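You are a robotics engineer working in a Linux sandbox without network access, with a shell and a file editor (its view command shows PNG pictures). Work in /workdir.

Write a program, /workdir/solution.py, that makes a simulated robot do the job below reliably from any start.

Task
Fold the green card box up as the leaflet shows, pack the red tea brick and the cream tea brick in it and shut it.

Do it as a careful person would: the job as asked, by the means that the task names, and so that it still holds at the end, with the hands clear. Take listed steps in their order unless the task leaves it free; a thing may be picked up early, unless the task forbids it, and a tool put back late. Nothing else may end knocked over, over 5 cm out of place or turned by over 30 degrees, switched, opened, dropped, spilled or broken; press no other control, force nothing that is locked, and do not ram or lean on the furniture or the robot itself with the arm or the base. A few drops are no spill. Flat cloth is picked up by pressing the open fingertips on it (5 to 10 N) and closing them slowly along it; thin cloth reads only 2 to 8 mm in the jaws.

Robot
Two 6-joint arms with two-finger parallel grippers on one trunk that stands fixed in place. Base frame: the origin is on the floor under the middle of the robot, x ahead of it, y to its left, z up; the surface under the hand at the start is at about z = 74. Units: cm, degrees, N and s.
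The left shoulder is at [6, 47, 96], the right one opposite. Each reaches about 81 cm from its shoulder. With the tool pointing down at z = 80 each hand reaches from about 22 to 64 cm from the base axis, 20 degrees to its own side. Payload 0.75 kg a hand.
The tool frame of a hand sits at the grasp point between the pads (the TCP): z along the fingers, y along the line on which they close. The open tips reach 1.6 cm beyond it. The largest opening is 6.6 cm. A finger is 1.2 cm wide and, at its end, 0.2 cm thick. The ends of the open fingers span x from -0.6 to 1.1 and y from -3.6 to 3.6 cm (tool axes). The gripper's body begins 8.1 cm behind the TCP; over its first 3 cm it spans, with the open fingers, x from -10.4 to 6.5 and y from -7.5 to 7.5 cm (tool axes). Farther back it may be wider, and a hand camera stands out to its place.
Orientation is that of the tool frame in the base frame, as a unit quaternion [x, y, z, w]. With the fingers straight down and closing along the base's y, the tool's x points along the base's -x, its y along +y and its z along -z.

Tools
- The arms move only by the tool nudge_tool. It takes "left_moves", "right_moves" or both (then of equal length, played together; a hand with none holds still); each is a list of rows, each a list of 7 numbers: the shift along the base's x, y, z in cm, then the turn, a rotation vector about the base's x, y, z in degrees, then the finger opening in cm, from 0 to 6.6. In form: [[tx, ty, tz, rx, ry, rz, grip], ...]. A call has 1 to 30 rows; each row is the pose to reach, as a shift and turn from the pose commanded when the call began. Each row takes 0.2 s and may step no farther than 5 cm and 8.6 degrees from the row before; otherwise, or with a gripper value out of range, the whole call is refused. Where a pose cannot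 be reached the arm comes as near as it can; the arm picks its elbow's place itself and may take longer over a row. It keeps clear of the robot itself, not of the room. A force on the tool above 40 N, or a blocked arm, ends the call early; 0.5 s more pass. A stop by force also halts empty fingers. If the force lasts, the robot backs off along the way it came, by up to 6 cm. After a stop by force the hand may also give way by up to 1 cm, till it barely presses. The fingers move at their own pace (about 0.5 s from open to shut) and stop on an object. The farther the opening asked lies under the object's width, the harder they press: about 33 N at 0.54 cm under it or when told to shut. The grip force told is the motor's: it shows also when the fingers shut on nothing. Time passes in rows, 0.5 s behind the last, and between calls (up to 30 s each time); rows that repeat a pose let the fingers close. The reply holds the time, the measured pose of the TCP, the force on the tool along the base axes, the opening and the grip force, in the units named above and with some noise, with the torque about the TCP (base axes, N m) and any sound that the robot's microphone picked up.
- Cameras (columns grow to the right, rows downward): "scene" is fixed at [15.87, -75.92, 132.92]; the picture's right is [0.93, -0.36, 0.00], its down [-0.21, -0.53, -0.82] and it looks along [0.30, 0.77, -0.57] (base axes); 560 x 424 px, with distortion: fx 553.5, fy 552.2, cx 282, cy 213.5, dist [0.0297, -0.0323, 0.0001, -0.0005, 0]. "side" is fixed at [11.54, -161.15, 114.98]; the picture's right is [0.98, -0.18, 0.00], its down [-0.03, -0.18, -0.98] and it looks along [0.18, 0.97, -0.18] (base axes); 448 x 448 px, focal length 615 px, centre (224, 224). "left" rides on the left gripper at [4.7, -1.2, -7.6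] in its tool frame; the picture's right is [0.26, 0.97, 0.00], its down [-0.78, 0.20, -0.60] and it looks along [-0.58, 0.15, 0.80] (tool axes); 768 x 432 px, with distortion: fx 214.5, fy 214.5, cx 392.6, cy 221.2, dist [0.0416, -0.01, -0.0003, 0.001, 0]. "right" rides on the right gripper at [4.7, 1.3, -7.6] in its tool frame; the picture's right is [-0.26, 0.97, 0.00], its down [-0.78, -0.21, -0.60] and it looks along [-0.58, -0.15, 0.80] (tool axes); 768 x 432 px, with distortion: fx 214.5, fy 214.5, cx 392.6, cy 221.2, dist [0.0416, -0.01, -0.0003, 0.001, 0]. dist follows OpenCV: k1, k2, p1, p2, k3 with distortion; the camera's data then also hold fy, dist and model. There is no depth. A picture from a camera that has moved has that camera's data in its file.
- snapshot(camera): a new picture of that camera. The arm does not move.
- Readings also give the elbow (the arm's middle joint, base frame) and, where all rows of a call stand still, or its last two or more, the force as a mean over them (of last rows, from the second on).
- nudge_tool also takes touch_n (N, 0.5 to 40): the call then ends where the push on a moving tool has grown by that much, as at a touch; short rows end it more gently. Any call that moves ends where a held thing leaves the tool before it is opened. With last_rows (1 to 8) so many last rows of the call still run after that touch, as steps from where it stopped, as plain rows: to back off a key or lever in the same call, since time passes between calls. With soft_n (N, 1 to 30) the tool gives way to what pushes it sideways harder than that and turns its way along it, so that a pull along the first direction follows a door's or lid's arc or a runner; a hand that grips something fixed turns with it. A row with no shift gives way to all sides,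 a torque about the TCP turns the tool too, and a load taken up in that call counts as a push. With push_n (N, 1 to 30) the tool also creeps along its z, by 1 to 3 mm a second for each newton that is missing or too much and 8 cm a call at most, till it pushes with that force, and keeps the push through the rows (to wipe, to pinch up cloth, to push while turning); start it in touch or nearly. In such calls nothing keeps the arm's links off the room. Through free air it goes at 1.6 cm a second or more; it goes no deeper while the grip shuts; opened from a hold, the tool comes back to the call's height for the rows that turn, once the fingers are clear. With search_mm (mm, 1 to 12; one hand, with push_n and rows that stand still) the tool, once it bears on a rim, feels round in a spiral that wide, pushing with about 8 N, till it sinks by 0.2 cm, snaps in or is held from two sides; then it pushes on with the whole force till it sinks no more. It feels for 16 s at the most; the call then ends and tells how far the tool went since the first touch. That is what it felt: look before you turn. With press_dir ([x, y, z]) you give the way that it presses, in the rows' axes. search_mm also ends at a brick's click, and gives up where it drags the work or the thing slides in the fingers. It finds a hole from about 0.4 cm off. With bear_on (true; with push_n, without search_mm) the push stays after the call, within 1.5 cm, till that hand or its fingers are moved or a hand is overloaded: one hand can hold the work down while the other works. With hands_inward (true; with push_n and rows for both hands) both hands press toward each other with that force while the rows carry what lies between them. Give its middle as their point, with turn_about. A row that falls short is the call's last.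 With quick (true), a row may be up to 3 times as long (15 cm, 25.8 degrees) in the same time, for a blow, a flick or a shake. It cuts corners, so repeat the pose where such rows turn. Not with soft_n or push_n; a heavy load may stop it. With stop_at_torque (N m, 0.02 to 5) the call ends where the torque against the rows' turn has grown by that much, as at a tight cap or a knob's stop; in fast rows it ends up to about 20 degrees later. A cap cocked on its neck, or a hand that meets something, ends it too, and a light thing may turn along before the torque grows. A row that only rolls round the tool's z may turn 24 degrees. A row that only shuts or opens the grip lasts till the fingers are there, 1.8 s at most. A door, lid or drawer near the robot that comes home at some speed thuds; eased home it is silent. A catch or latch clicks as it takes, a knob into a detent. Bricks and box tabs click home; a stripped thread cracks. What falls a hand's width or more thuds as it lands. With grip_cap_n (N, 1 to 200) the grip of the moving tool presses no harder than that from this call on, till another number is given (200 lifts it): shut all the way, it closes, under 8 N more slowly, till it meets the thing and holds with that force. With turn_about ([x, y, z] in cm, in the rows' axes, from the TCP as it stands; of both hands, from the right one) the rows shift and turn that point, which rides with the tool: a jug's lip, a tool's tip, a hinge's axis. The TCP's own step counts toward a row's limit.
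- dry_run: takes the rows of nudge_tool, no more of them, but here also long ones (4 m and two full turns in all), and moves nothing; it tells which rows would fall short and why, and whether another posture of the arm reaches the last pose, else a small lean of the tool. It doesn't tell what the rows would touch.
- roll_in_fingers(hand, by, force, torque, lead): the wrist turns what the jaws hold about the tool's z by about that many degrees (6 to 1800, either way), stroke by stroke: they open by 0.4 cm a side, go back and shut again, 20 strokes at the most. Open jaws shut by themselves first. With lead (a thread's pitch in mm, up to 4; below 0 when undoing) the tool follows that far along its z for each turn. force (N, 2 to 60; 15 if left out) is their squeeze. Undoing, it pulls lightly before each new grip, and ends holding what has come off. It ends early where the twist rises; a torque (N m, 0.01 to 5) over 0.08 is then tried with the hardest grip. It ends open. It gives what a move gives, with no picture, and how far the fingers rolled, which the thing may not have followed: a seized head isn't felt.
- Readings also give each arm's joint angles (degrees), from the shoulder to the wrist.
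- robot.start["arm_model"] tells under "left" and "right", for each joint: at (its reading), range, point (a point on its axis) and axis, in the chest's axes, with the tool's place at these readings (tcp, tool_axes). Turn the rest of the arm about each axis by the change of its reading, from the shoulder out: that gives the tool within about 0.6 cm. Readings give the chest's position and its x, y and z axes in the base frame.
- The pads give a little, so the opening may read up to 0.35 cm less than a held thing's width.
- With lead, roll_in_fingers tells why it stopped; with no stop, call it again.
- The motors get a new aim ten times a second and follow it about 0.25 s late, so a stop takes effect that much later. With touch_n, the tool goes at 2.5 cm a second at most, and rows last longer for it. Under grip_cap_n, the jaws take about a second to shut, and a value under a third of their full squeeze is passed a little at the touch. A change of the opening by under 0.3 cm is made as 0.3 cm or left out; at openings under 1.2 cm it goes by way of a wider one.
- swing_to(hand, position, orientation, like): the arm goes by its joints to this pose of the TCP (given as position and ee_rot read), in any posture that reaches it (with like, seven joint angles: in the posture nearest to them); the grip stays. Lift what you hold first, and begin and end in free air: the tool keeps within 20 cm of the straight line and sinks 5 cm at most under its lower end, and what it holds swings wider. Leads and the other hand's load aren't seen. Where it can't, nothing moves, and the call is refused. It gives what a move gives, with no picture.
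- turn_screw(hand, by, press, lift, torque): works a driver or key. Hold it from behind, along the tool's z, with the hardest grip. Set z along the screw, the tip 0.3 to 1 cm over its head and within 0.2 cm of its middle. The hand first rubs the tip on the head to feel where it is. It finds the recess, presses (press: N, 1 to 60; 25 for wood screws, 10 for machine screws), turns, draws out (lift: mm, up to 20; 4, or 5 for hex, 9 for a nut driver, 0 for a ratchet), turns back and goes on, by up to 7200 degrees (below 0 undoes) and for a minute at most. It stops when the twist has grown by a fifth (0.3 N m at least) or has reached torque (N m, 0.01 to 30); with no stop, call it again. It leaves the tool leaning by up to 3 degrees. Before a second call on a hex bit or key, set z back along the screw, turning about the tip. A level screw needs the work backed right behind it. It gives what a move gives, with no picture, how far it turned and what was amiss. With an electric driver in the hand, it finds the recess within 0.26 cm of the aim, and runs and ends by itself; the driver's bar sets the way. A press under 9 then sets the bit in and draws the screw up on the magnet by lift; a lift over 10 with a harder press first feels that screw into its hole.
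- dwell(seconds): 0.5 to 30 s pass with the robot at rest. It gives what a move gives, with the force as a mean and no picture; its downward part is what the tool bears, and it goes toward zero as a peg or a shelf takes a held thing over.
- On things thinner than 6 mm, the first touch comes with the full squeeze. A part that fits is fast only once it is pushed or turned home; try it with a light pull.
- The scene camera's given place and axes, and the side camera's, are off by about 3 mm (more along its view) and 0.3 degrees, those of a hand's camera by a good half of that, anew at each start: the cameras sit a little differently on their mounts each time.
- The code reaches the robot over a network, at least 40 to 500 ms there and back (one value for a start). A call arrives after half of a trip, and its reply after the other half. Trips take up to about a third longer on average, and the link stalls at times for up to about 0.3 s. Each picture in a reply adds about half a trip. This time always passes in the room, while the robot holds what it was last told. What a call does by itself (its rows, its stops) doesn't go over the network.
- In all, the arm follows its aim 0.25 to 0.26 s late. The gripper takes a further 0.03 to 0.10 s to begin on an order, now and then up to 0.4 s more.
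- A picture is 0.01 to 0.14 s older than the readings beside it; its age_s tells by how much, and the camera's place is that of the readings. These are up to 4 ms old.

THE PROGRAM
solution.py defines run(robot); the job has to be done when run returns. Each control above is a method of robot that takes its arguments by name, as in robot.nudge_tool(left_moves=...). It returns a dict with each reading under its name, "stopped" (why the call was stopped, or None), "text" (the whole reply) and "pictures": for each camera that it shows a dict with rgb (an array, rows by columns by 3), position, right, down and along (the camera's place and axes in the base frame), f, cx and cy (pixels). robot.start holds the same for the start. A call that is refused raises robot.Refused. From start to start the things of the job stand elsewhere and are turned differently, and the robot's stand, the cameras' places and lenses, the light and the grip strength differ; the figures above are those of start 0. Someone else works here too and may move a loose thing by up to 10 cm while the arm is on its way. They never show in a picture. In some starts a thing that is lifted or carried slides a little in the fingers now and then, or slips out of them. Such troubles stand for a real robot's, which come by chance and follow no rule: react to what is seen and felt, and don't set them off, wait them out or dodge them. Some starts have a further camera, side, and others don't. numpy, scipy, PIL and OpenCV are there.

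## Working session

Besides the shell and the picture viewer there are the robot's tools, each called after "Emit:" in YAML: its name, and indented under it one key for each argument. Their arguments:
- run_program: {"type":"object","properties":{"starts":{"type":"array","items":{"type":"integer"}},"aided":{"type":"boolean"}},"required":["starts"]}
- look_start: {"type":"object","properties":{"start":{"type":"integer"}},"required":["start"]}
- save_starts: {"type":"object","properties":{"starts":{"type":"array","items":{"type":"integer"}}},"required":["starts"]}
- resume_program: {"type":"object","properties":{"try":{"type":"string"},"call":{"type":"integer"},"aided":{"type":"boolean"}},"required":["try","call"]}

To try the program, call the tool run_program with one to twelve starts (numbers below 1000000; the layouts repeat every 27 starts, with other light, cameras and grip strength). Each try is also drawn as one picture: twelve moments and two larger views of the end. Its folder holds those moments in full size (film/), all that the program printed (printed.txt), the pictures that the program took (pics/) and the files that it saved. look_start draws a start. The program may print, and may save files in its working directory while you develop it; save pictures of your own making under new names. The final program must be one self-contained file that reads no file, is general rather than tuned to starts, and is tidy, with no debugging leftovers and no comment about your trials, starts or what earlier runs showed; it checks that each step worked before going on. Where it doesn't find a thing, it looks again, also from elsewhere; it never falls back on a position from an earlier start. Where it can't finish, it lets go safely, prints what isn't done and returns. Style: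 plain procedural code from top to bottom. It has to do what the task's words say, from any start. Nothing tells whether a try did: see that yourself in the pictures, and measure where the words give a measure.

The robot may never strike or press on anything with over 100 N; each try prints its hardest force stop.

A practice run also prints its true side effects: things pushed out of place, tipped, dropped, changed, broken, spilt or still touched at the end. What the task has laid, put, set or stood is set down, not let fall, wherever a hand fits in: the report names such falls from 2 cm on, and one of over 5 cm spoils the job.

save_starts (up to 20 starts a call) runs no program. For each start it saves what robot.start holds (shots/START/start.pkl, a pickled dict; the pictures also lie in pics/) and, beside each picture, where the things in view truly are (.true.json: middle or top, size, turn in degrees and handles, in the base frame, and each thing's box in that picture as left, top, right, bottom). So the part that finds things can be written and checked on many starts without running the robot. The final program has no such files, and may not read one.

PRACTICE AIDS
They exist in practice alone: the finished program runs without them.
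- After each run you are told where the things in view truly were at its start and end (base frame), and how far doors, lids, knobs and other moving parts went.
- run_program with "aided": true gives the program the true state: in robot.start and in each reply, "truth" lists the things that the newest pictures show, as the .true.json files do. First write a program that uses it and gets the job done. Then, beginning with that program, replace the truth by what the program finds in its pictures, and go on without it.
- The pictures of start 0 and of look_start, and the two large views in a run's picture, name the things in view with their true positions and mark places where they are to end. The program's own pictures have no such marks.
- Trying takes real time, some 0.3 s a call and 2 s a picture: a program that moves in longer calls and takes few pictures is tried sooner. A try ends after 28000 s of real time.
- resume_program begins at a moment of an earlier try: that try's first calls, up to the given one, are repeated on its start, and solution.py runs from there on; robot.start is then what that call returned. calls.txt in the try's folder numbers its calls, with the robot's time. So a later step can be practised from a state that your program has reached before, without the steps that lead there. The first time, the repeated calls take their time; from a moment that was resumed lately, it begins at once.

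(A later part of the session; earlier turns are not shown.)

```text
truly, at the end (base frame, cm): green card box middle [43.1, 8.2, 74.1], turned 13.0 degrees; tea brick middle [42.5, 12.1, 75.1], turned -167.0 degrees; green card box inside top [43.0, 8.4, 74.3], turned 13.0 degrees; tea brick middle [43.3, 6.5, 75.1], turned -167.0 degrees; green card box left back ear middle [36.4, 13.5, 76.2], turned to 89.3 degrees (shut 90.0, open 0.0); green card box back wall middle [41.5, 15.1, 76.2], turned to 87.0 degrees (shut 90.0, open 0.0); green card box right back ear middle [46.8, 15.8, 76.2], turned to 89.3 degrees (shut 90.0, open 0.0); green card box lid middle [42.9, 8.9, 78.1], turned to 94.0 degrees (shut 90.0, open 0.0); green card box left lid wing middle [36.0, 7.1, 76.6], turned to 92.0 degrees (shut 90.0, open 0.0); green card box left side middle [35.6, 6.5, 76.2], turned to 89.6 degrees (shut 90.0, open 0.0); green card box right lid wing middle [49.9, 10.3, 76.6], turned to 93.1 degrees (shut 90.0, open 0.0); box leaflet middle [63.6, 38.9, 87.3], turned -59.0 degrees; green card box right side middle [50.5, 9.9, 76.2], turned to 89.6 degrees (shut 90.0, open 0.0); green card box wall top middle [44.5, 1.8, 78.3], turned to 82.7 degrees (shut 90.0, open 0.0); green card box lid flap middle [44.3, 2.6, 76.4], turned to 85.4 degrees (shut 90.0, open 0.0); green card box left front ear middle [39.6, 0.7, 76.2], turned to 89.5 degrees (shut 90.0, open 0.0)
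truly, parts that move: green card box right side turns from 90 (shut) to 0 (open) degrees: 0 at the start, 0 to 139.8 on the way, 89.6 at the end; green card box right front ear turns from 90 (shut) to 0 (open) degrees: -0 at the start, -11.6 to 145.3 on the way, 89.5 at the end; green card box front wall turns from 90 (shut) to 0 (open) degrees: -0 at the start, -2.6 to 90.7 on the way, 89.3 at the end; green card box right back ear turns from 90 (shut) to 0 (open) degrees: 0 at the start, -11.6 to 146.7 on the way, 89.3 at the end; green card box wall top turns from 90 (shut) to 0 (open) degrees: -0 at the start, -0.2 to 101.2 on the way, 82.7 at the end; green card box back wall turns from 90 (shut) to 0 (open) degrees: -0 at the start, -1.1 to 90.7 on the way, 87 at the end; green card box inner wall turns from 90 (shut) to 0 (open) degrees: 0 at the start, 0 to 102.3 on the way, 96.2 at the end; green card box left side turns from 90 (shut) to 0 (open) degrees: 0 at the start, 0 to 140.1 on the way, 89.6 at the end

start 103: the program ran to its end; ended at 1599 s after 696 calls; force stops 0; side effects: none; picture: runs/089_start103/film.png
truly, at the start (base frame, cm): green card box middle [45.1, 0.4, 74.1], turned 15.0 degrees; tea brick middle [37.4, -23.5, 74.8], turned 120.0 degrees; green card box inside top [45.1, 0.5, 74.3], turned 15.0 degrees; tea brick middle [65.0, -18.9, 74.8], turned -94.0 degrees; green card box left back ear middle [33.5, 6.5, 74.1], turned to 0.0 degrees (shut 90.0, open 0.0); green card box back wall middle [42.8, 9.1, 74.1], turned to -0.0 degrees (shut 90.0, open 0.0); green card box left lid wing middle [32.1, 15.2, 74.1], turned to 0.0 degrees (shut 90.0, open 0.0); green card box left side middle [35.8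, -2.1, 74.1], turned to 0.0 degrees (shut 90.0, open 0.0); green card box lid middle [40.6, 17.2, 74.1], turned to 0.0 degrees (shut 90.0, open 0.0); green card box left front ear middle [38.1, -10.9, 74.1], turned to -0.0 degrees (shut 90.0, open 0.0); green card box right back ear middle [52.2, 11.5, 74.1], turned to 0.0 degrees (shut 90.0, open 0.0); green card box lid flap middle [38.6, 24.9, 74.1], turned to 0.0 degrees (shut 90.0, open 0.0); green card box right lid wing middle [49.0, 19.7, 74.1], turned to 0.0 degrees (shut 90.0, open 0.0); green card box inner wall middle [48.7, -12.9, 74.1], turned to 0.0 degrees (shut 90.0, open 0.0); green card box front wall middle [47.5, -8.3, 74.1], turned to -0.0 degrees (shut 90.0, open 0.0); green card box right side middle [54.5, 2.9, 74.1], turned to 0.0 degrees (shut 90.0, open 0.0)
truly, at the end (base frame, cm): green card box middle [43.9, 6.2, 74.1], turned 20.0 degrees; tea brick middle [42.3, 9.6, 75.1], turned -161.0 degrees; green card box inside top [43.9, 6.3, 74.3], turned 20.0 degrees; tea brick middle [44.2, 4.4, 75.1], turned -161.0 degrees; green card box left back ear middle [36.7, 10.6, 76.2], turned to 89.3 degrees (shut 90.0, open 0.0); green card box back wall middle [41.6, 12.8, 76.2], turned to 86.9 degrees (shut 90.0, open 0.0); green card box right back ear middle [46.7, 14.2, 76.2], turned to 89.3 degrees (shut 90.0, open 0.0); green card box lid middle [43.7, 6.9, 78.2], turned to 93.2 degrees (shut 90.0, open 0.0); green card box left lid wing middle [37.1, 4.2, 76.7], turned to 93.4 degrees (shut 90.0, open 0.0); green card box left side middle [36.7, 3.6, 76.2], turned to 89.6 degrees (shut 90.0, open 0.0); green card box right lid wing middle [50.5, 9.0, 76.7], turned to 93.4 degrees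 (shut 90.0, open 0.0); green card box right side middle [51.1, 8.7, 76.2], turned to 89.6 degrees (shut 90.0, open 0.0); green card box left front ear middle [41.3, -1.7, 76.2], turned to 89.5 degrees (shut 90.0, open 0.0); green card box wall top middle [46.1, 0.0, 78.3], turned to 83.2 degrees (shut 90.0, open 0.0); green card box lid flap middle [45.9, 0.7, 76.6], turned to 86.1 degrees (shut 90.0, open 0.0); green card box inner wall middle [46.0, 0.3, 76.3], turned to 95.7 degrees (shut 90.0, open 0.0)
truly, parts that move: green card box left back ear turns from 90 (shut) to 0 (open) degrees: 0 at the start, -9.6 to 147 on the way, 89.3 at the end; green card box back wall turns from 90 (shut) to 0 (open) degrees: -0 at the start, -1 to 90.7 on the way, 86.9 at the end; green card box left lid wing turns from 90 (shut) to 0 (open) degrees: 0 at the start, 0 to 157 on the way, 93.4 at the end; green card box left side turns from 90 (shut) to 0 (open) degrees: 0 at the start, 0 to 138.9 on the way, 89.6 at the end; green card box lid turns from 90 (shut) to 0 (open) degrees: 0 at the start, -0.5 to 93.3 on the way, 93.2 at the end; green card box left front ear turns from 90 (shut) to 0 (open) degrees: -0 at the start, -9.6 to 145.8 on the way, 89.5 at the end; green card box right back ear turns from 90 (shut) to 0 (open) degrees: 0 at the start, -9.7 to 146.3 on the way, 89.3 at the end; green card box lid flap turns from 90 (shut) to 0 (open) degrees: 0 at the start, 0 to 114.9 on the way, 86.1 at the end

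start 106: the program ran to its end; ended at 1383 s after 686 calls; force stops 0; side effects: none; picture: runs/089_start106/film.png
truly, at the start (base frame, cm): green card box middle [38.5, -2.9, 74.1], turned -29.0 degrees; tea brick middle [32.3, -22.6, 74.8], turned -22.0 degrees; green card box inside top [38.5, -2.7, 74.3], turned -29.0 degrees; tea brick middle [55.4, -33.1, 74.8], turned 53.0 degrees; green card box left side middle [30.0, 1.9, 74.1], turned to 0.0 degrees (shut 90.0, open 0.0); green card box left back ear middle [34.4, 9.6, 74.1], turned to 0.0 degrees (shut 90.0, open 0.0); green card box back wall middle [42.9, 4.9, 74.1], turned to -0.0 degrees (shut 90.0, open 0.0); green card box left front ear middle [25.5, -6.1, 74.1], turned to -0.0 degrees (shut 90.0, open 0.0); green card box front wall middle [34.1, -10.7, 74.1], turned to -0.0 degrees (shut 90.0, open 0.0); green card box left lid wing middle [39.5, 16.8, 74.1], turned to 0.0 degrees (shut 90.0, open 0.0); green card box lid middle [47.0, 12.3, 74.1], turned to 0.0 degrees (shut 90.0, open 0.0); green card box right side middle [46.9, -7.7, 74.1], turned to 0.0 degrees (shut 90.0, open 0.0); green card box wall top middle [32.9, -12.8, 74.1], turned to -0.0 degrees (shut 90.0, open 0.0); green card box right back ear middle [51.3, 0.1, 74.1], turned to 0.0 degrees (shut 90.0, open 0.0); green card box inner wall middle [31.7, -14.9, 74.1], turned to 0.0 degrees (shut 90.0, open 0.0); green card box right front ear middle [42.4, -15.6, 74.1], turned to -0.0 degrees (shut 90.0, open 0.0)
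truly, at the end (base frame, cm): green card box middle [43.5, 6.1, 74.1], turned 20.0 degrees; tea brick middle [42.3, 10.0, 75.1], turned 20.0 degrees; green card box inside top [43.5, 6.2, 74.3], turned 20.0 degrees; tea brick middle [43.8, 4.3, 75.1], turned 20.0 degrees; green card box left back ear middle [36.3, 10.5, 76.2], turned to 89.3 degrees (shut 90.0, open 0.0); green card box back wall middle [41.1, 12.7, 76.2], turned to 87.1 degrees (shut 90.0, open 0.0); green card box right back ear middle [46.3, 14.1, 76.2], turned to 89.3 degrees (shut 90.0, open 0.0); green card box lid middle [43.3, 6.7, 78.0], turned to 95.3 degrees (shut 90.0, open 0.0); green card box left lid wing middle [36.7, 4.1, 76.4], turned to 94.9 degrees (shut 90.0, open 0.0); green card box left side middle [36.3, 3.5, 76.2], turned to 89.7 degrees (shut 90.0, open 0.0); green card box right lid wing middle [50.1, 9.0, 76.4], turned to 90.7 degrees (shut 90.0, open 0.0); green card box right side middle [50.7, 8.7, 76.2], turned to 89.7 degrees (shut 90.0, open 0.0); green card box left front ear middle [41.0, -1.9, 76.2], turned to 89.5 degrees (shut 90.0, open 0.0); green card box wall top middle [45.8, -0.1, 78.3], turned to 82.1 degrees (shut 90.0, open 0.0); green card box lid flap middle [45.5, 0.7, 76.1], turned to 84.2 degrees (shut 90.0, open 0.0); green card box inner wall middle [45.7, 0.2, 76.3], turned to 96.8 degrees (shut 90.0, open 0.0)
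truly, parts that move: green card box left side turns from 90 (shut) to 0 (open) degrees: 0 at the start, 0 to 136.6 on the way, 89.7 at the end; green card box left back ear turns from 90 (shut) to 0 (open) degrees: 0 at the start, -4.7 to 146.5 on the way, 89.3 at the end; green card box back wall turns from 90 (shut) to 0 (open) degrees: -0 at the start, -1 to 90.7 on the way, 87.1 at the end; green card box left front ear turns from 90 (shut) to 0 (open) degrees: -0 at the start, -4.7 to 144.5 on the way, 89.5 at the end; green card box front wall turns from 90 (shut) to 0 (open) degrees: -0 at the start, -2.1 to 91.3 on the way, 89.3 at the end; green card box left lid wing turns from 90 (shut) to 0 (open) degrees: 0 at the start, 0 to 159.8 on the way, 94.9 at the end; green card box lid turns from 90 (shut) to 0 (open) degrees: 0 at the start, -0.4 to 95.3 on the way, 95.3 at the end; green card box right side turns from 90 (shut) to 0 (open) degrees: 0 at the start, 0 to 136.9 on the way, 89.7 at the end

start 109: the program ran to its end; ended at 1458 s after 720 calls; force stops 0; side effects: none; picture: runs/089_start109/film.png
truly, at the start (base frame, cm): green card box middle [44.8, 6.4, 74.1], turned 171.0 degrees; tea brick middle [36.7, -29.2, 74.8], turned 79.0 degrees; green card box inside top [44.8, 6.2, 74.3], turned 171.0 degrees; tea brick middle [58.9, -32.7, 74.8], turned 60.0 degrees; green card box right side middle [35.2, 7.9, 74.1], turned to 0.0 degrees (shut 90.0, open 0.0); green card box right front ear middle [36.7, 17.0, 74.1], turned to -0.0 degrees (shut 90.0, open 0.0); green card box right back ear middle [33.9, -0.9, 74.1], turned to 0.0 degrees (shut 90.0, open 0.0); green card box front wall middle [46.3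, 15.2, 74.1], turned to -0.0 degrees (shut 90.0, open 0.0); green card box back wall middle [43.4, -2.5, 74.1], turned to -0.0 degrees (shut 90.0, open 0.0); green card box wall top middle [46.7, 17.6, 74.1], turned to -0.0 degrees (shut 90.0, open 0.0); green card box inner wall middle [47.0, 19.9, 74.1], turned to 0.0 degrees (shut 90.0, open 0.0); green card box right lid wing middle [33.4, -9.7, 74.1], turned to 0.0 degrees (shut 90.0, open 0.0); green card box left side middle [54.4, 4.8, 74.1], turned to 0.0 degrees (shut 90.0, open 0.0); green card box lid middle [42.1, -10.8, 74.1], turned to 0.0 degrees (shut 90.0, open 0.0); green card box left front ear middle [55.9, 13.9, 74.1], turned to -0.0 degrees (shut 90.0, open 0.0); green card box left back ear middle [53.0, -4.0, 74.1], turned to 0.0 degrees (shut 90.0, open 0.0)
truly, at the end (base frame, cm): green card box middle [44.2, 5.8, 74.1], turned 20.0 degrees; tea brick middle [42.9, 9.4, 75.1], turned -160.0 degrees; green card box inside top [44.1, 6.0, 74.3], turned 20.0 degrees; tea brick middle [44.7, 4.0, 75.1], turned 20.0 degrees; green card box left back ear middle [36.9, 10.2, 76.2], turned to 89.3 degrees (shut 90.0, open 0.0); green card box back wall middle [41.8, 12.4, 76.2], turned to 86.9 degrees (shut 90.0, open 0.0); green card box right back ear middle [47.0, 13.8, 76.2], turned to 89.3 degrees (shut 90.0, open 0.0); green card box lid middle [43.9, 6.5, 78.3], turned to 92.6 degrees (shut 90.0, open 0.0); green card box left lid wing middle [37.3, 3.8, 76.8], turned to 93.1 degrees (shut 90.0, open 0.0); green card box left side middle [36.9, 3.2, 76.2], turned to 89.6 degrees (shut 90.0, open 0.0); green card box right lid wing middle [50.7, 8.6, 76.8], turned to 93.4 degrees (shut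 90.0, open 0.0); green card box right side middle [51.4, 8.4, 76.2], turned to 89.6 degrees (shut 90.0, open 0.0); green card box left front ear middle [41.6, -2.1, 76.2], turned to 89.5 degrees (shut 90.0, open 0.0); green card box wall top middle [46.4, -0.4, 78.3], turned to 81.0 degrees (shut 90.0, open 0.0); green card box lid flap middle [46.1, 0.4, 76.8], turned to 86.7 degrees (shut 90.0, open 0.0); green card box front wall middle [46.5, -0.7, 76.2], turned to 89.3 degrees (shut 90.0, open 0.0)
truly, parts that move: green card box right side turns from 90 (shut) to 0 (open) degrees: 0 at the start, 0 to 137.3 on the way, 89.6 at the end; green card box right front ear turns from 90 (shut) to 0 (open) degrees: -0 at the start, -6.2 to 145 on the way, 89.5 at the end; green card box right back ear turns from 90 (shut) to 0 (open) degrees: 0 at the start, -6.2 to 147 on the way, 89.3 at the end; green card box front wall turns from 90 (shut) to 0 (open) degrees: -0 at the start, -1.9 to 91.1 on the way, 89.3 at the end; green card box back wall turns from 90 (shut) to 0 (open) degrees: -0 at the start, -0.7 to 90.7 on the way, 86.9 at the end; green card box wall top turns from 90 (shut) to 0 (open) degrees: -0 at the start, -0.2 to 102.8 on the way, 81 at the end; green card box inner wall turns from 90 (shut) to 0 (open) degrees: 0 at the start, 0 to 102.6 on the way, 97.9 at the end; green card box right lid wing turns from 90 (shut) to 0 (open) degrees: 0 at the start, 0 to 157.8 on the way, 93.4 at the end

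start 112: the program ran to its end; ended at 1506 s after 672 calls; force stops 0; side effects: none; picture: runs/089_start112/film.png
truly, at the start (base frame, cm): green card box middle [49.0, 1.4, 74.1], turned -12.0 degrees; tea brick middle [44.4, -22.8, 74.8], turned 104.0 degrees; green card box inside top [49.0, 1.6, 74.3], turned -12.0 degrees; tea brick middle [56.5, -30.9, 74.8], turned -5.0 degrees; green card box left side middle [39.5, 3.5, 74.1], turned to 0.0 degrees (shut 90.0, open 0.0); green card box inner wall middle [46.1, -12.0, 74.1], turned to 0.0 degrees (shut 90.0, open 0.0); green card box left front ear middle [37.6, -5.4, 74.1], turned to -0.0 degrees (shut 90.0, open 0.0); green card box left back ear middle [41.5, 12.2, 74.1], turned to 0.0 degrees (shut 90.0, open 0.0); green card box wall top middle [46.6, -9.7, 74.1], turned to -0.0 degrees (shut 90.0, open 0.0); green card box front wall middle [47.1, -7.3, 74.1], turned to -0.0 degrees (shut 90.0, open 0.0); green card box right front ear middle [56.5, -9.6, 74.1], turned to -0.0 degrees (shut 90.0, open 0.0); green card box left lid wing middle [44.3, 20.6, 74.1], turned to 0.0 degrees (shut 90.0, open 0.0); green card box back wall middle [50.9, 10.2, 74.1], turned to -0.0 degrees (shut 90.0, open 0.0); green card box lid middle [52.7, 18.4, 74.1], turned to 0.0 degrees (shut 90.0, open 0.0); green card box right side middle [58.5, -0.7, 74.1], turned to 0.0 degrees (shut 90.0, open 0.0); green card box right back ear middle [60.4, 8.0, 74.1], turned to 0.0 degrees (shut 90.0, open 0.0)
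truly, at the end (base frame, cm): green card box middle [43.8, 6.8, 74.1], turned 19.0 degrees; tea brick middle [42.4, 10.3, 75.1], turned -162.0 degrees; green card box inside top [43.7, 7.0, 74.3], turned 19.0 degrees; tea brick middle [44.1, 4.9, 75.1], turned 18.0 degrees; green card box left back ear middle [36.6, 11.3, 76.2], turned to 89.3 degrees (shut 90.0, open 0.0); green card box back wall middle [41.5, 13.5, 76.2], turned to 86.9 degrees (shut 90.0, open 0.0); green card box right back ear middle [46.7, 14.8, 76.2], turned to 89.3 degrees (shut 90.0, open 0.0); green card box lid middle [43.5, 7.5, 78.3], turned to 92.8 degrees (shut 90.0, open 0.0); green card box left lid wing middle [36.9, 4.9, 76.8], turned to 92.3 degrees (shut 90.0, open 0.0); green card box left side middle [36.5, 4.3, 76.2], turned to 89.6 degrees (shut 90.0, open 0.0); green card box right lid wing middle [50.4, 9.6, 76.8], turned to 91.3 degrees (shut 90.0, open 0.0); green card box right side middle [51.0, 9.3, 76.2], turned to 89.6 degrees (shut 90.0, open 0.0); green card box left front ear middle [41.1, -1.1, 76.2], turned to 89.5 degrees (shut 90.0, open 0.0); green card box wall top middle [45.9, 0.6, 78.3], turned to 80.2 degrees (shut 90.0, open 0.0); green card box lid flap middle [45.6, 1.4, 76.7], turned to 86.5 degrees (shut 90.0, open 0.0); green card box inner wall middle [45.8, 0.9, 76.3], turned to 98.7 degrees (shut 90.0, open 0.0)
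truly, parts that move: green card box left side turns from 90 (shut) to 0 (open) degrees: 0 at the start, 0 to 137.8 on the way, 89.6 at the end; green card box inner wall turns from 90 (shut) to 0 (open) degrees: 0 at the start, 0 to 107.5 on the way, 98.7 at the end; green card box left front ear turns from 90 (shut) to 0 (open) degrees: -0 at the start, -7.3 to 146.7 on the way, 89.5 at the end; green card box left back ear turns from 90 (shut) to 0 (open) degrees: 0 at the start, -7.2 to 147.1 on the way, 89.3 at the end; green card box wall top turns from 90 (shut) to 0 (open) degrees: -0 at the start, -0.2 to 104.7 on the way, 80.2 at the end; green card box front wall turns from 90 (shut) to 0 (open) degrees: -0 at the start, -1.6 to 91 on the way, 89.4 at the end; green card box right front ear turns from 90 (shut) to 0 (open) degrees: -0 at the start, -8 to 145.9 on the way, 89.5 at the end; green card box left lid wing turns from 90 (shut) to 0 (open) degrees: 0 at the start, 0 to 155.8 on the way, 92.3 at the end

start 120: the program ran to its end; ended at 1781 s after 781 calls; force stops 0; side effects: none; picture: runs/089_start120/film.png
truly, at the start (base frame, cm): green card box middle [31.3, 13.3, 74.1], turned 56.0 degrees; tea brick middle [51.8, -3.8, 74.8], turned 111.0 degrees; green card box inside top [31.2, 13.4, 74.3], turned 56.0 degrees; tea brick middle [55.3, 10.6, 74.8], turned -129.0 degrees; box leaflet middle [61.9, 37.9, 87.3], turned -62.0 degrees; green card box left front ear middle [33.5, 0.1, 74.1], turned to -0.0 degrees (shut 90.0, open 0.0); green card box right side middle [36.8, 21.3, 74.1], turned to 0.0 degrees (shut 90.0, open 0.0); green card box right front ear middle [44.3, 16.2, 74.1], turned to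 -0.0 degrees (shut 90.0, open 0.0); green card box right back ear middle [29.4, 26.3, 74.1], turned to 0.0 degrees (shut 90.0, open 0.0); green card box left side middle [25.9, 5.2, 74.1], turned to 0.0 degrees (shut 90.0, open 0.0); green card box inner wall middle [42.7, 5.6, 74.1], turned to 0.0 degrees (shut 90.0, open 0.0); green card box wall top middle [40.7, 6.9, 74.1], turned to -0.0 degrees (shut 90.0, open 0.0); green card box front wall middle [38.8, 8.2, 74.1], turned to -0.0 degrees (shut 90.0, open 0.0); green card box back wall middle [23.9, 18.3, 74.1], turned to -0.0 degrees (shut 90.0, open 0.0); green card box right lid wing middle [21.6, 30.4, 74.1], turned to 0.0 degrees (shut 90.0, open 0.0); green card box left back ear middle [18.5, 10.3, 74.1], turned to 0.0 degrees (shut 90.0, open 0.0)
truly, at the end (base frame, cm): green card box middle [43.9, 6.6, 74.1], turned 19.0 degrees; tea brick middle [42.6, 10.3, 75.1], turned -161.0 degrees; green card box inside top [43.8, 6.8, 74.3], turned 19.0 degrees; tea brick middle [44.6, 5.1, 75.1], turned -161.0 degrees; green card box back wall middle [41.6, 13.2, 76.2], turned to 86.9 degrees (shut 90.0, open 0.0); green card box left back ear middle [36.7, 11.1, 76.2], turned to 89.3 degrees (shut 90.0, open 0.0); green card box right back ear middle [46.7, 14.6, 76.2], turned to 89.3 degrees (shut 90.0, open 0.0); green card box lid middle [43.6, 7.3, 78.3], turned to 93.0 degrees (shut 90.0, open 0.0); box leaflet middle [61.9, 37.9, 87.3], turned -62.0 degrees; green card box left lid wing middle [37.0, 4.7, 76.7], turned to 95.8 degrees (shut 90.0, open 0.0); green card box left side middle [36.6, 4.1, 76.2], turned to 89.6 degrees (shut 90.0, open 0.0); green card box right lid wing middle [50.5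, 9.4, 76.7], turned to 92.2 degrees (shut 90.0, open 0.0); green card box right side middle [51.1, 9.1, 76.2], turned to 89.6 degrees (shut 90.0, open 0.0); green card box left front ear middle [41.2, -1.3, 76.2], turned to 89.5 degrees (shut 90.0, open 0.0); green card box wall top middle [46.0, 0.4, 78.3], turned to 81.7 degrees (shut 90.0, open 0.0); green card box lid flap middle [45.7, 1.1, 76.7], turned to 86.4 degrees (shut 90.0, open 0.0)
truly, parts that move: green card box left front ear turns from 90 (shut) to 0 (open) degrees: -0 at the start, -11 to 143.8 on the way, 89.5 at the end; green card box right side turns from 90 (shut) to 0 (open) degrees: 0 at the start, 0 to 141.2 on the way, 89.6 at the end; green card box right front ear turns from 90 (shut) to 0 (open) degrees: -0 at the start, -11.1 to 142.9 on the way, 89.5 at the end; green card box right back ear turns from 90 (shut) to 0 (open) degrees: 0 at the start, -11.3 to 146.1 on the way, 89.3 at the end; green card box left side turns from 90 (shut) to 0 (open) degrees: 0 at the start, 0 to 139.5 on the way, 89.6 at the end; green card box inner wall turns from 90 (shut) to 0 (open) degrees: 0 at the start, 0 to 108.9 on the way, 97.2 at the end; green card box wall top turns from 90 (shut) to 0 (open) degrees: -0 at the start, -0.2 to 105.9 on the way, 81.7 at the end; green card box front wall turns from 90 (shut) to 0 (open) degrees: -0 at the start, -2.1 to 91.3 on the way, 89.3 at the end

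start 125: the program ran to its end; ended at 1366 s after 656 calls; force stops 0; side effects: none; picture: runs/089_start125/film.png
truly, at the start (base frame, cm): green card box middle [37.7, 22.0, 74.1], turned 174.0 degrees; tea brick middle [56.4, -13.1, 74.8], turned 75.0 degrees; green card box inside top [37.7, 21.8, 74.3], turned 174.0 degrees; tea brick middle [52.7, -0.5, 74.8], turned 59.0 degrees; green card box lid flap middle [35.3, -3.3, 74.1], turned to 0.0 degrees (shut 90.0, open 0.0); green card box lid middle [36.0, 4.7, 74.1], turned to 0.0 degrees (shut 90.0, open 0.0); green card box right lid wing middle [27.3, 5.2, 74.1], turned to 0.0 degrees (shut 90.0, open 0.0); green card box right side middle [28.0, 22.9, 74.1], turned to 0.0 degrees (shut 90.0, open 0.0); green card box left lid wing middle [44.7, 3.6, 74.1], turned to 0.0 degrees (shut 90.0, open 0.0); green card box front wall middle [38.6, 30.9, 74.1], turned to -0.0 degrees (shut 90.0, open 0.0); green card box right front ear middle [28.9, 32.0, 74.1], turned to -0.0 degrees (shut 90.0, open 0.0); green card box wall top middle [38.8, 33.3, 74.1], turned to -0.0 degrees (shut 90.0, open 0.0); green card box back wall middle [36.8, 13.1, 74.1], turned to -0.0 degrees (shut 90.0, open 0.0); green card box right back ear middle [27.2, 14.1, 74.1], turned to 0.0 degrees (shut 90.0, open 0.0); green card box inner wall middle [39.0, 35.7, 74.1], turned to 0.0 degrees (shut 90.0, open 0.0); green card box left side middle [47.4, 21.1, 74.1], turned to 0.0 degrees (shut 90.0, open 0.0)
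truly, at the end (base frame, cm): green card box middle [42.8, 8.6, 74.1], turned 14.0 degrees; tea brick middle [41.9, 12.3, 75.1], turned 12.0 degrees; green card box inside top [42.7, 8.7, 74.3], turned 14.0 degrees; tea brick middle [42.8, 6.6, 75.1], turned -165.0 degrees; green card box left back ear middle [36.0, 13.7, 76.2], turned to 89.3 degrees (shut 90.0, open 0.0); green card box back wall middle [41.1, 15.4, 76.2], turned to 87.0 degrees (shut 90.0, open 0.0); box leaflet middle [55.4, 44.2, 87.3], turned -47.0 degrees; green card box right back ear middle [46.3, 16.3, 76.2], turned to 89.3 degrees (shut 90.0, open 0.0); green card box lid middle [42.6, 9.3, 78.1], turned to 94.3 degrees (shut 90.0, open 0.0); green card box left lid wing middle [35.8, 7.3, 76.6], turned to 93.3 degrees (shut 90.0, open 0.0); green card box left side middle [35.4, 6.7, 76.2], turned to 89.6 degrees (shut 90.0, open 0.0); green card box right lid wing middle [49.6, 10.8, 76.6], turned to 90.9 degrees (shut 90.0, open 0.0); green card box right side middle [50.2, 10.5, 76.2], turned to 89.6 degrees (shut 90.0, open 0.0); green card box wall top middle [44.4, 2.2, 78.3], turned to 80.7 degrees (shut 90.0, open 0.0); green card box lid flap middle [44.2, 3.0, 76.3], turned to 85.2 degrees (shut 90.0, open 0.0); green card box left front ear middle [39.5, 0.9, 76.2], turned to 89.5 degrees (shut 90.0, open 0.0)
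truly, parts that move: green card box lid flap turns from 90 (shut) to 0 (open) degrees: 0 at the start, 0 to 113.5 on the way, 85.2 at the end; green card box lid turns from 90 (shut) to 0 (open) degrees: 0 at the start, -0.1 to 94.3 on the way, 94.3 at the end; green card box right lid wing turns from 90 (shut) to 0 (open) degrees: 0 at the start, 0 to 153.8 on the way, 90.9 at the end; green card box right side turns from 90 (shut) to 0 (open) degrees: 0 at the start, 0 to 136.2 on the way, 89.6 at the end; green card box left lid wing turns from 90 (shut) to 0 (open) degrees: 0 at the start, 0 to 157.5 on the way, 93.3 at the end; green card box front wall turns from 90 (shut) to 0 (open) degrees: -0 at the start, -2.6 to 91.2 on the way, 89.4 at the end; green card box right front ear turns from 90 (shut) to 0 (open) degrees: -0 at the start, -4 to 144.7 on the way, 89.5 at the end; green card box wall top turns from 90 (shut) to 0 (open) degrees: -0 at the start, -0.2 to 98.5 on the way, 80.7 at the end
```

```bash
cd /workdir; cp -r src dev/src_v8; for r in runs/089_*; do echo "$r: prise $(grep -c prise $r/log.txt) bend $(grep -c ' bend ' $r/log.txt) ear $(grep -c ' ear ' $r/log.txt) lift $(grep -c ' lift' $r/log.txt) hem $(grep -h 'hem (6, 106' $r/log.txt | awk '{print $7}' | tr '\n' ' ') sq $(grep -c squeeze $r/log.txt) grasp $(grep -c grasp $r/log.txt) miss $(grep -c MISS $r/log.txt) tight $(grep -c tight $r/log.txt)"; grep -h "JAM\|Stopped\|brought" $r/log.txt | cut -c1-160; cat $r/printed.txt | head -3; done
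```

```text
runs/089_start100: prise 13 bend 6 ear 4 lift 2 hem 0.59  sq 2 grasp 3 miss 0 tight 0
runs/089_start103: prise 13 bend 5 ear 4 lift 2 hem 0.28  sq 2 grasp 2 miss 0 tight 0
runs/089_start106: prise 13 bend 6 ear 4 lift 2 hem -0.08  sq 2 grasp 2 miss 0 tight 0
runs/089_start109: prise 16 bend 4 ear 4 lift 2 hem 0.59  sq 2 grasp 2 miss 0 tight 0
runs/089_start112: prise 13 bend 4 ear 4 lift 2 hem 0.43  sq 2 grasp 2 miss 0 tight 0
runs/089_start115: prise 14 bend 6 ear 4 lift 2 hem -0.29  sq 2 grasp 3 miss 0 tight 0
runs/089_start120: prise 17 bend 4 ear 5 lift 2 hem 0.52  sq 1 grasp 4 miss 0 tight 0
runs/089_start123: prise 10 bend 5 ear 6 lift 2 hem 0.29  sq 2 grasp 2 miss 1 tight 0
runs/089_start125: prise 13 bend 5 ear 4 lift 2 hem 0.97  sq 2 grasp 3 miss 0 tight 0
runs/089_start128: prise 14 bend 5 ear 4 lift 2 hem 0.45  sq 2 grasp 2 miss 1 tight 0
JAM 143 the side- is not up stopped in row 2 (left hand): the force on the tool passed its limit at 40 N (the readings are from after the stop); the commanded p
runs/089_start129: prise 13 bend 4 ear 4 lift 2 hem 0.34  sq 2 grasp 4 miss 0 tight 0
JAM 50 the red brick is in the way the brick has been moved
runs/089_start134: prise 13 bend 6 ear 4 lift 2 hem 3.89 -0.20  sq 2 grasp 2 miss 9 tight 0
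JAM 809 the lid does not stay shut the flap has not gone in
```

```bash
cd /workdir; cat src/80_lid.py src/65_carry.py
```

```text
# ---------------------------------------------------------------- the back wall and the lid

LID_POSE = (45, 8, -68)


def holding_flap(flip, back, flap, grip, away=0.0):
    """Tool pose with the fingers on either face of the flap."""
    return pinching('flap', (-25.3, 0), (1, 0), flip, grip, dict(back=back, lid=0, flap=flap), away)


def cupping(flip, back, lid, away=0.0, ahead=0.0, grip=6.6):
    """Tool pose with one fingertip on the lid's outer face, at its end while it is low, and the other behind the box."""
    end = on_panel('lid', (-23.8, 0), dict(back=back, lid=lid))[0]
    lean = np.interp(back + lid, (45, 100, 160, 180), (25, 40, 40, 32))
    depth = np.interp(back + lid, (72, 100, 150), (2.5, 7.3, 8.6))
    M, (cos, sin) = across(toward(1, 0, 0), lean, (flip, 0)), ray(max(back + lid, 113 - lean))
    tip = end + toward(cos, 0, -sin) * depth - toward(sin, 0, cos) * (CARD / 2 + 0.15 + away)
    tip[2] = max(tip[2], TABLE + 0.6 + grip * np.sin(lean * RAD))
    return tip + toward(ahead, 0, 0) - M @ tip_of(flip, grip), M, grip


def cupping_way(flip):
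    return [cupping(flip, back, lid) for back, lid in ((24, 0), (70, 8), (90, 12), (90, 70), (90, 90))]


def best_flip(way_for):
    return max((room('left', way_for(flip)), flip) for flip in (1, -1))


def plan_back():
    """The room there is for raising the back wall; how the right hand holds, and how the left lifts and pushes."""
    hold = best_style('right', lambda style: [clamping(style, 3, 0, height) for height in (1.2, 7.5)])
    lift = best_flip(lambda flip: [holding_flap(flip, back, 68, 0, away) for back, away in ((0, 5), (0, 0), (62, 0))])
    push = best_flip(lambda flip: cupping_way(flip)[:3])
    return min(hold[0] + 0.4, lift[0], push[0]), hold[1], lift[1], push[1]


def lift_lid(flip):
    """Lifts the lid and the back wall by the flap."""
    hand, flap = 'left', max(X[ANGLE['flap']], 66)
    approach(hand, lambda: holding_flap(flip, X[ANGLE['back']], flap, 3, 5))
    settle(hand, 0.3)
    go(hand, *holding_flap(flip, X[ANGLE['back']], flap, 3))
    go(hand, grip=0)
    ARM[hand]['spot'] = TIP
    expect({'back': 27}, 12)
    for back in (12, 24, 36, 49, 62):
        cos, sin = ray(back)
        go(hand, *holding_flap(flip, back, flap, 0), push=toward(2 * sin - 3 * cos, 0, 2 * cos + 3 * sin), rest=0)
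    note(hand, f'lift lid g {opening(hand)}', 'lid')  # dev
    NOW['robot'].dwell(seconds=5)
    go(hand, *holding_flap(flip, 32, flap - 3, 0), push=(0, 0, 0))
    go(hand, grip=3.5)
    go(hand, *holding_flap(flip, 32, flap - 3, 3.5, 5))


def push_back_up(flip):
    """Gets behind the lid and pushes till the back wall stands."""
    hand, back, lid = 'left', X[ANGLE['back']] - 4, max(X[ANGLE['lid']], 0)
    approach(hand, lambda: drawn_back(cupping(flip, back, lid, 2.0), 0, 9))
    go(hand, *cupping(flip, back, lid, 2.0))
    ARM[hand]['spot'] = tip_of(flip, 6.6)
    follow(hand, [cupping(flip, back + (92 - back) * f, lid + 12 * f, ahead=0.8 * f) for f in np.linspace(0, 1, 14)])
    note(hand, 'back up', 'lid')  # dev


def raise_back():
    """The right hand holds the box by its front wall while the left lifts the lid and stands the back wall up."""
    arrange(lambda: plan_back()[0], LID_POSE, 4)
    _, style, lift_flip, push_flip = plan_back()
    park('left')
    approach('right', lambda: clamping(style, 3.2, 0, 7.5))
    settle('right', 0.3)
    go('right', *clamping(style, 3.2, 0, 1.2))
    go('right', grip=0)
    ARM['right']['spot'] = TIP
    go('right', *clamping(style, 0, 5, 1.2), push=-EZ * 7)
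    if X[ANGLE['back']] < 17:
        lift_lid(lift_flip)
        look('left')
    if X[ANGLE['back']] >= 17:
        lid = X[ANGLE['lid']]
        push_back_up(push_flip)
        expect({'back': 45}, 12)
        NOW['robot'].dwell(seconds=10)
        follow('left', [cupping(push_flip, back, lid) for back in np.linspace(90, 48, 8)] + [cupping(push_flip, 48, lid, 1.5)])
        shift('left', EZ * 8)
    go('right', *clamping(style, 3.2, 0, 1.2), push=(0, 0, 0))
    go('right', *clamping(style, 3.2, 0, 7.5))
    look('left', False)


def before_front(M, u, h):
    """Tool pose with the shut fingertips at a place in the box's middle plane."""
    return at(u, 0, h) - M @ TIP, M, 0.0


def plan_shut():
    """The room there is for shutting the lid, the left hand's way round, and the right hand's axes."""
    spare, flip = best_flip(cupping_way)
    if spare < 0:
        return spare, None, None
    card = np.vstack([raised_card(dict(back=90, lid=lid)) for lid in range(20, 91, 10)])
    best = (-np.inf, None)
    for skew, tilt, roll in itertools.product((0, 20, 40, 60, 80), (18, 26, 34, 42), (0, 45, -45, 90, -90, 135, -135)):
        M = leaning(own_way('right', at(8, 0, 0)) + skew, tilt, roll)
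        way = [before_front(M, 7.7, 0.4), before_front(M, 6.1, 6.8)]
        most = min(1.5, margin('right', way + [drawn_back(way[0], 6)]) / 2 - 1) - 0.005 * tilt
        if most > best[0]:
            there = min(most, gap_to_hand(way[0], card, False) - 1, room('right', way[:1], cupping_way(flip)[3:]))
            best = (there, M) if there > best[0] else best
    return min(spare, best[0] + 0.4, on_table(at(10, 0, 0))), flip, best[1]


def stand_before(M):
    """Brings the right fingertips up to the front wall and plants them there as a stop."""
    follow('right', [before_front(M, 9.6, 1.3), before_front(M, 7.6, 1.3)], pace=1.0)
    settle('right', 0.2)
    ARM['right']['spot'] = TIP
    go('right', *before_front(M, 7.6, 0.4), push=-EZ * 11)


def flap_height():
    """How high the edge of the flap hangs over the front wall, as the right camera shows it."""
    expect({'back': 89}, 2)
    expect({'lid': 66}, 10)
    expect({'flap': 60}, 5.5)
    doubt(slice(0, 3), (0.7, 0.7, 1.5))
    found = update(take('right'))
    report('right', found)  # dev
    return on_panel('flap', (-27, 0))[0][2] - TABLE if found else 6.5


def tuck_flap(flip, M):
    """The right hand bends the flap in while the left brings the lid down over it."""
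    go('right', push=(0, 0, 0))
    follow('right', [before_front(M, 10.5, 2), before_front(M, 9.5, 7.6)])
    settle('right', 0.2)
    lid, edge = 68, flap_height()
    for _ in range(3):
        if abs(edge - 6.5) > 0.5:
            lid += np.clip(4 * (edge - 6.5), -7, 7)
            go('left', *cupping(flip, 90, lid, grip=5.2))
            edge = flap_height()
    note('right', f'beside {lid:.0f} edge {edge:.1f}', 'lid')  # dev
    edge = np.clip(edge, 5.3, 7.5)
    for u, h, force in ((7.6, edge + 1.0, 1), (6.8, edge + 0.6, 4), (6.1, edge + 0.2, 5)):
        go('left', push=toward(2 + 0.8 * force, 0, -3), rest=0)
        go('right', *before_front(M, u, h), push=toward(-force, 0, -1), pace=0.5)
    note('right', f'pushed {local(fingertip("right",0))}', 'lid')  # dev
    for h, more in ((min(edge - 0.5, 6.0), 5), (5.2, 10)):
        go('right', *before_front(M, 6.1, h), push=toward(-5, 0, -3), pace=0.5)
        go('left', *cupping(flip, 90, lid + more, grip=5.0), push=toward(5, 0, -5))
    go('left', push=toward(5, 0, -8))
    note('right', f'down {local(fingertip("right",0))}', 'lid')  # dev
    go('right', *before_front(M, 8, 6), push=(0, 0, 0), pace=0.5)
    note('right', 'off', 'lid')  # dev


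def is_tucked():
    """Whether the right camera shows the lid down as far as it comes with the flap inside the wall."""
    expect({'back': 88}, 3)
    expect({'lid': 80, 'flap': 82}, 10)
    doubt(slice(0, 3), (0.5, 0.5, 1))
    found = update(take('right'))
    report('right', found)  # dev
    return found and X[ANGLE['back']] + X[ANGLE['lid']] > 163


def shut():
    """With the right hand before the box as a stop, pushes the lid up and over, tucks the flap in and presses it home."""
    arrange(lambda: plan_shut()[0], LID_POSE, 3)
    _, flip, M = plan_shut()
    park('left')
    approach('right', lambda: drawn_back(before_front(M, 9.6, 1.3), 3, 5))
    stand_before(M)
    stop, start = fingertip('right', 0), max(X[ANGLE['lid']], 0) + 14
    try:
        push_back_up(flip)
        X[:2] += toward((fingertip('right', 0) - stop) @ toward(1, 0, 0), 0, 0)[:2]
        print('stop gave', local(stop), local(fingertip('right', 0)))  # dev
        follow('left', [cupping(flip, 90, lid, ahead=0.5) for lid in np.linspace(min(start, 68), 68, 8)],
               pace=1.0, push=toward(2, 0, -4))
        go('left', *cupping(flip, 90, 68, grip=5.2))
        tuck_flap(flip, M)
        NOW['tucks'] += 1
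        if not is_tucked() and NOW['tucks'] % 3:
            raise Jam('the flap has not gone in')
        go('right', *before_front(M, 10.5, 5.5))
        stand_before(M)
        for lid, force in ((85, 8), (90, 12), (92, 20)):
            go('left', *cupping(flip, 90, lid, grip=5.2), push=toward(4, 0, -force))
        note('right', 'pressed', 'lid')  # dev
        NOW['robot'].dwell(seconds=10)
        go('left', push=(0, 0, 0))
        shift('left', toward(-0.5, 0, 1.5), pace=0.3)
        go('left', *drawn_back(cupping(flip, 60, 50, 2.0), 0, 5))
    finally:
        expect({'back': 55, 'lid': 55}, 8)
    unpin('right')
    park('left')
    park('right')
    see_lid()


def see_lid():
    """Tells a shut lid from one that has sprung open by which of the two fits a picture better."""
    travel('left', *next(viewpoints('left', at(-3, 0, 0), 30)))
    view = take('left')
    doubt(slice(0, 3), (0.5, 0.5, 1.5))
    known, results = (X.copy(), COV.copy()), []
    for back, lid, flap, spread in ((87, 94, 85, 3), (86, 76, 75, 5), (55, 55, 70, 8)):
        X[:], COV[:] = known
        expect({'lid': lid, 'flap': flap}, spread)
        expect({'back': back}, 1.5 if back > 80 else spread)
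        results.append(match(view, X, COV))
    print('see_lid', [(round(merit(r)), r[0][[ANGLE['back'], ANGLE['lid']]].round()) for r in results])  # dev
    found = accept(max(results, key=merit))
    report('left', found)  # dev
    if not found:
        look('left', False)


def is_shut():
    return X[ANGLE['back']] > 80 and X[ANGLE['back']] + X[ANGLE['lid']] > 173
# ---------------------------------------------------------------- moving the box

USUAL = np.array([40, 7, -55.0])  # a pose of the box at which both arms reach it well
STANDS = np.array(block(range(32, 53, 2), range(-5, 20, 2), range(-105, -34, 5)), float)


def apart(a, b):
    """How unlike two poses of the box are, in cm."""
    return np.linalg.norm((np.array(a) - b) * [1, 1, 0.22], axis=-1)


def with_box_at(pose, function, *arguments):
    """What a function would give if the box stood at another pose."""
    own = X[:3].copy()
    X[:3] = pose
    result = function(*arguments)
    X[:3] = own
    return result


def footing():
    """What the box has to spare toward other things, the table's edge and the robot's stand."""
    points = outline_points(X)[::4]
    return min(gap_to_things(points) - 1.5, on_table(at(-4.5, 0, 0)) - 4, points[:, 0].min() - 12,
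               points[points[:, 2] > TABLE + 3, 0].min(initial=99) - PLATE[0] - 1.5)


def route(goal):
    """Poses through which the box can slide to a goal without touching anything, if there are such."""
    start, least = X[:3].copy(), min(footing(), 0) - 0.1
    f = np.linspace(0, 1, int(max(np.linalg.norm((goal - start)[:2]) / 1.5, abs(goal[2] - start[2]) / 5)) + 3)[:, None]
    for aside in sorted(block((0, -3, 3, -7, 7), (0, -3, 3, -7, 7), (0, -12, 12)), key=lambda aside: apart(aside, 0)):
        poses = start + (goal - start) * f + np.sin(np.pi * f) * aside
        if all(with_box_at(pose, footing) > least for pose in poses):
            return poses


def on_side(name, style, radius=2.1, grip=0.0):
    return astride(name, style, X[ANGLE[name]], radius, grip)


def plan_slide(poses):
    """The room there is for sliding the box through some poses, and the style, hand and side that have most."""
    poses = poses[np.linspace(0, len(poses) - 1, 6).astype(int)]
    plans = [(*best_style(hand, lambda style: [with_box_at(pose, on_side, name, style) for pose in poses]), hand, name)
             for hand in HANDS for name in ('side-', 'side+') if X[ANGLE[name]] > 60]
    return max(plans, key=lambda plan: plan[0])


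def slide(goal):
    """Takes the box by a raised side and slides it toward a goal, as far as one grip allows."""
    poses = route(goal)
    while poses is not None and len(poses) > 2 and plan_slide(poses)[0] < 0:
        poses = poses[:-2]
    if poses is None or len(poses) < 3:
        raise GiveUp('the box cannot be moved to where the hands reach it')
    _, style, hand, name = plan_slide(poses)
    print(f'slide {X[:3]} -> {poses[-1]} {hand} {name} {style}')  # dev
    park(other(hand))
    approach(hand, lambda: on_side(name, style, 7.5, 2.6))
    poses = poses + np.linspace(1, 0, len(poses))[:, None] * (X[:3] - poses[0])
    go(hand, *on_side(name, style, 5.2, 2.6))
    settle(hand, 0.3)
    go(hand, *on_side(name, style, grip=2.6))
    go(hand, grip=0)
    follow(hand, [with_box_at(pose, on_side, name, style) for pose in poses[1:]])
    X[:3] = poses[-1]
    go(hand, grip=2.6)
    go(hand, *on_side(name, style, 7.5, 2.6), pace=2.0)
    look(hand)


def best_pressing(spot, goal):
    """The room there is for pressing on a spot and drawing it to a goal, the two tool poses, and the hand."""
    plans = []
    for hand, tilt, roll in itertools.product(HANDS, range(0, 41, 4), (0, 160, -160)):
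        M = leaning(own_way(hand, spot), tilt, roll)
        way = [(p - M @ TIP + EZ * corner((1, tilt)), M, 2.5) for p in (spot, goal)]
        plans.append((min(room(hand, way + [drawn_back(way[0], 2, 4)]), 1.5) - 0.01 * tilt, way, hand))
    return max(plans, key=lambda plan: plan[0])


def drag(hand, way):
    """Presses the fingertips on a flat thing and draws it along."""
    park(other(hand))
    travel(hand, *drawn_back(way[0], 2, 4))
    ARM[hand]['spot'] = TIP
    go(hand, *way[0], push=-EZ * 7)
    go(hand, *way[1], push=-EZ * 7 + unit(way[1][0] - way[0][0]) * 2, pace=1.0)
    go(hand, push=(0, 0, 0), rest=0)
    go(hand, *drawn_back(way[1], 2, 4))


def drag_card(need):
    """Draws the card, which has no raised side yet, to a place near by where a step has more room, if there is one."""
    best, way, spot = min(need() + 0.4, 1.1) if need() > 0 else -np.inf, None, at(-3, 0, CARD)
    least = min(footing(), 0.5) - 0.1
    for step in sorted(np.array(block(range(-14, 15, 2), range(-14, 15, 2), [0])), key=np.linalg.norm)[1:]:
        cost = 0.03 * np.linalg.norm(step)
        if 1.1 - cost > best and all(with_box_at(X[:3] + step * f, footing) > least for f in (0.5, 1)):
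            there = min(with_box_at(X[:3] + step, need), 1.1)
            spare, pressed, hand = best_pressing(spot, spot + step * 1.1) if there - cost > max(best, -0.3) else (0, None, None)
            if spare > 0:
                best, way = there - cost, (hand, pressed, step)
    if way:
        print(f'drag card {way[2]} {way[0]}')  # dev
        drag(*way[:2])
        X[:3] += way[2]
        doubt(slice(0, 3), (1, 1, 3))
        look(way[0], False)
    return bool(way)


def arrange(need, usual, leeway=np.inf):
    """Unless a step has room as it is, moves the box to a pose where it has, as near as can be to the usual one."""
    for _ in range(5):
        if max(X[ANGLE['side+']], X[ANGLE['side-']]) <= 60:
            if drag_card(need):
                continue
            break
        spare = need()
        best, goal = (min(spare + 0.3, 1) - 0.06 * max(apart(X[:3], usual) - leeway, 0) if spare > 0 else -np.inf), None
        for pose in STANDS[np.argsort(apart(STANDS, usual))]:
            cost = 0.15 + 0.06 * apart(pose, usual)
            if 1 - cost <= best:
                break
            if apart(pose, X[:3]) > 2.5 and with_box_at(pose, footing) > 0.5:
                there = with_box_at(pose, need)
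                if there > 0.3 and min(there, 1) - cost > best and route(pose) is not None:
                    best, goal = min(there, 1) - cost, pose
        if goal is None:
            break
        slide(goal)
    if need() < 0:
        raise GiveUp('there is no place for the box where the hands have room')
```

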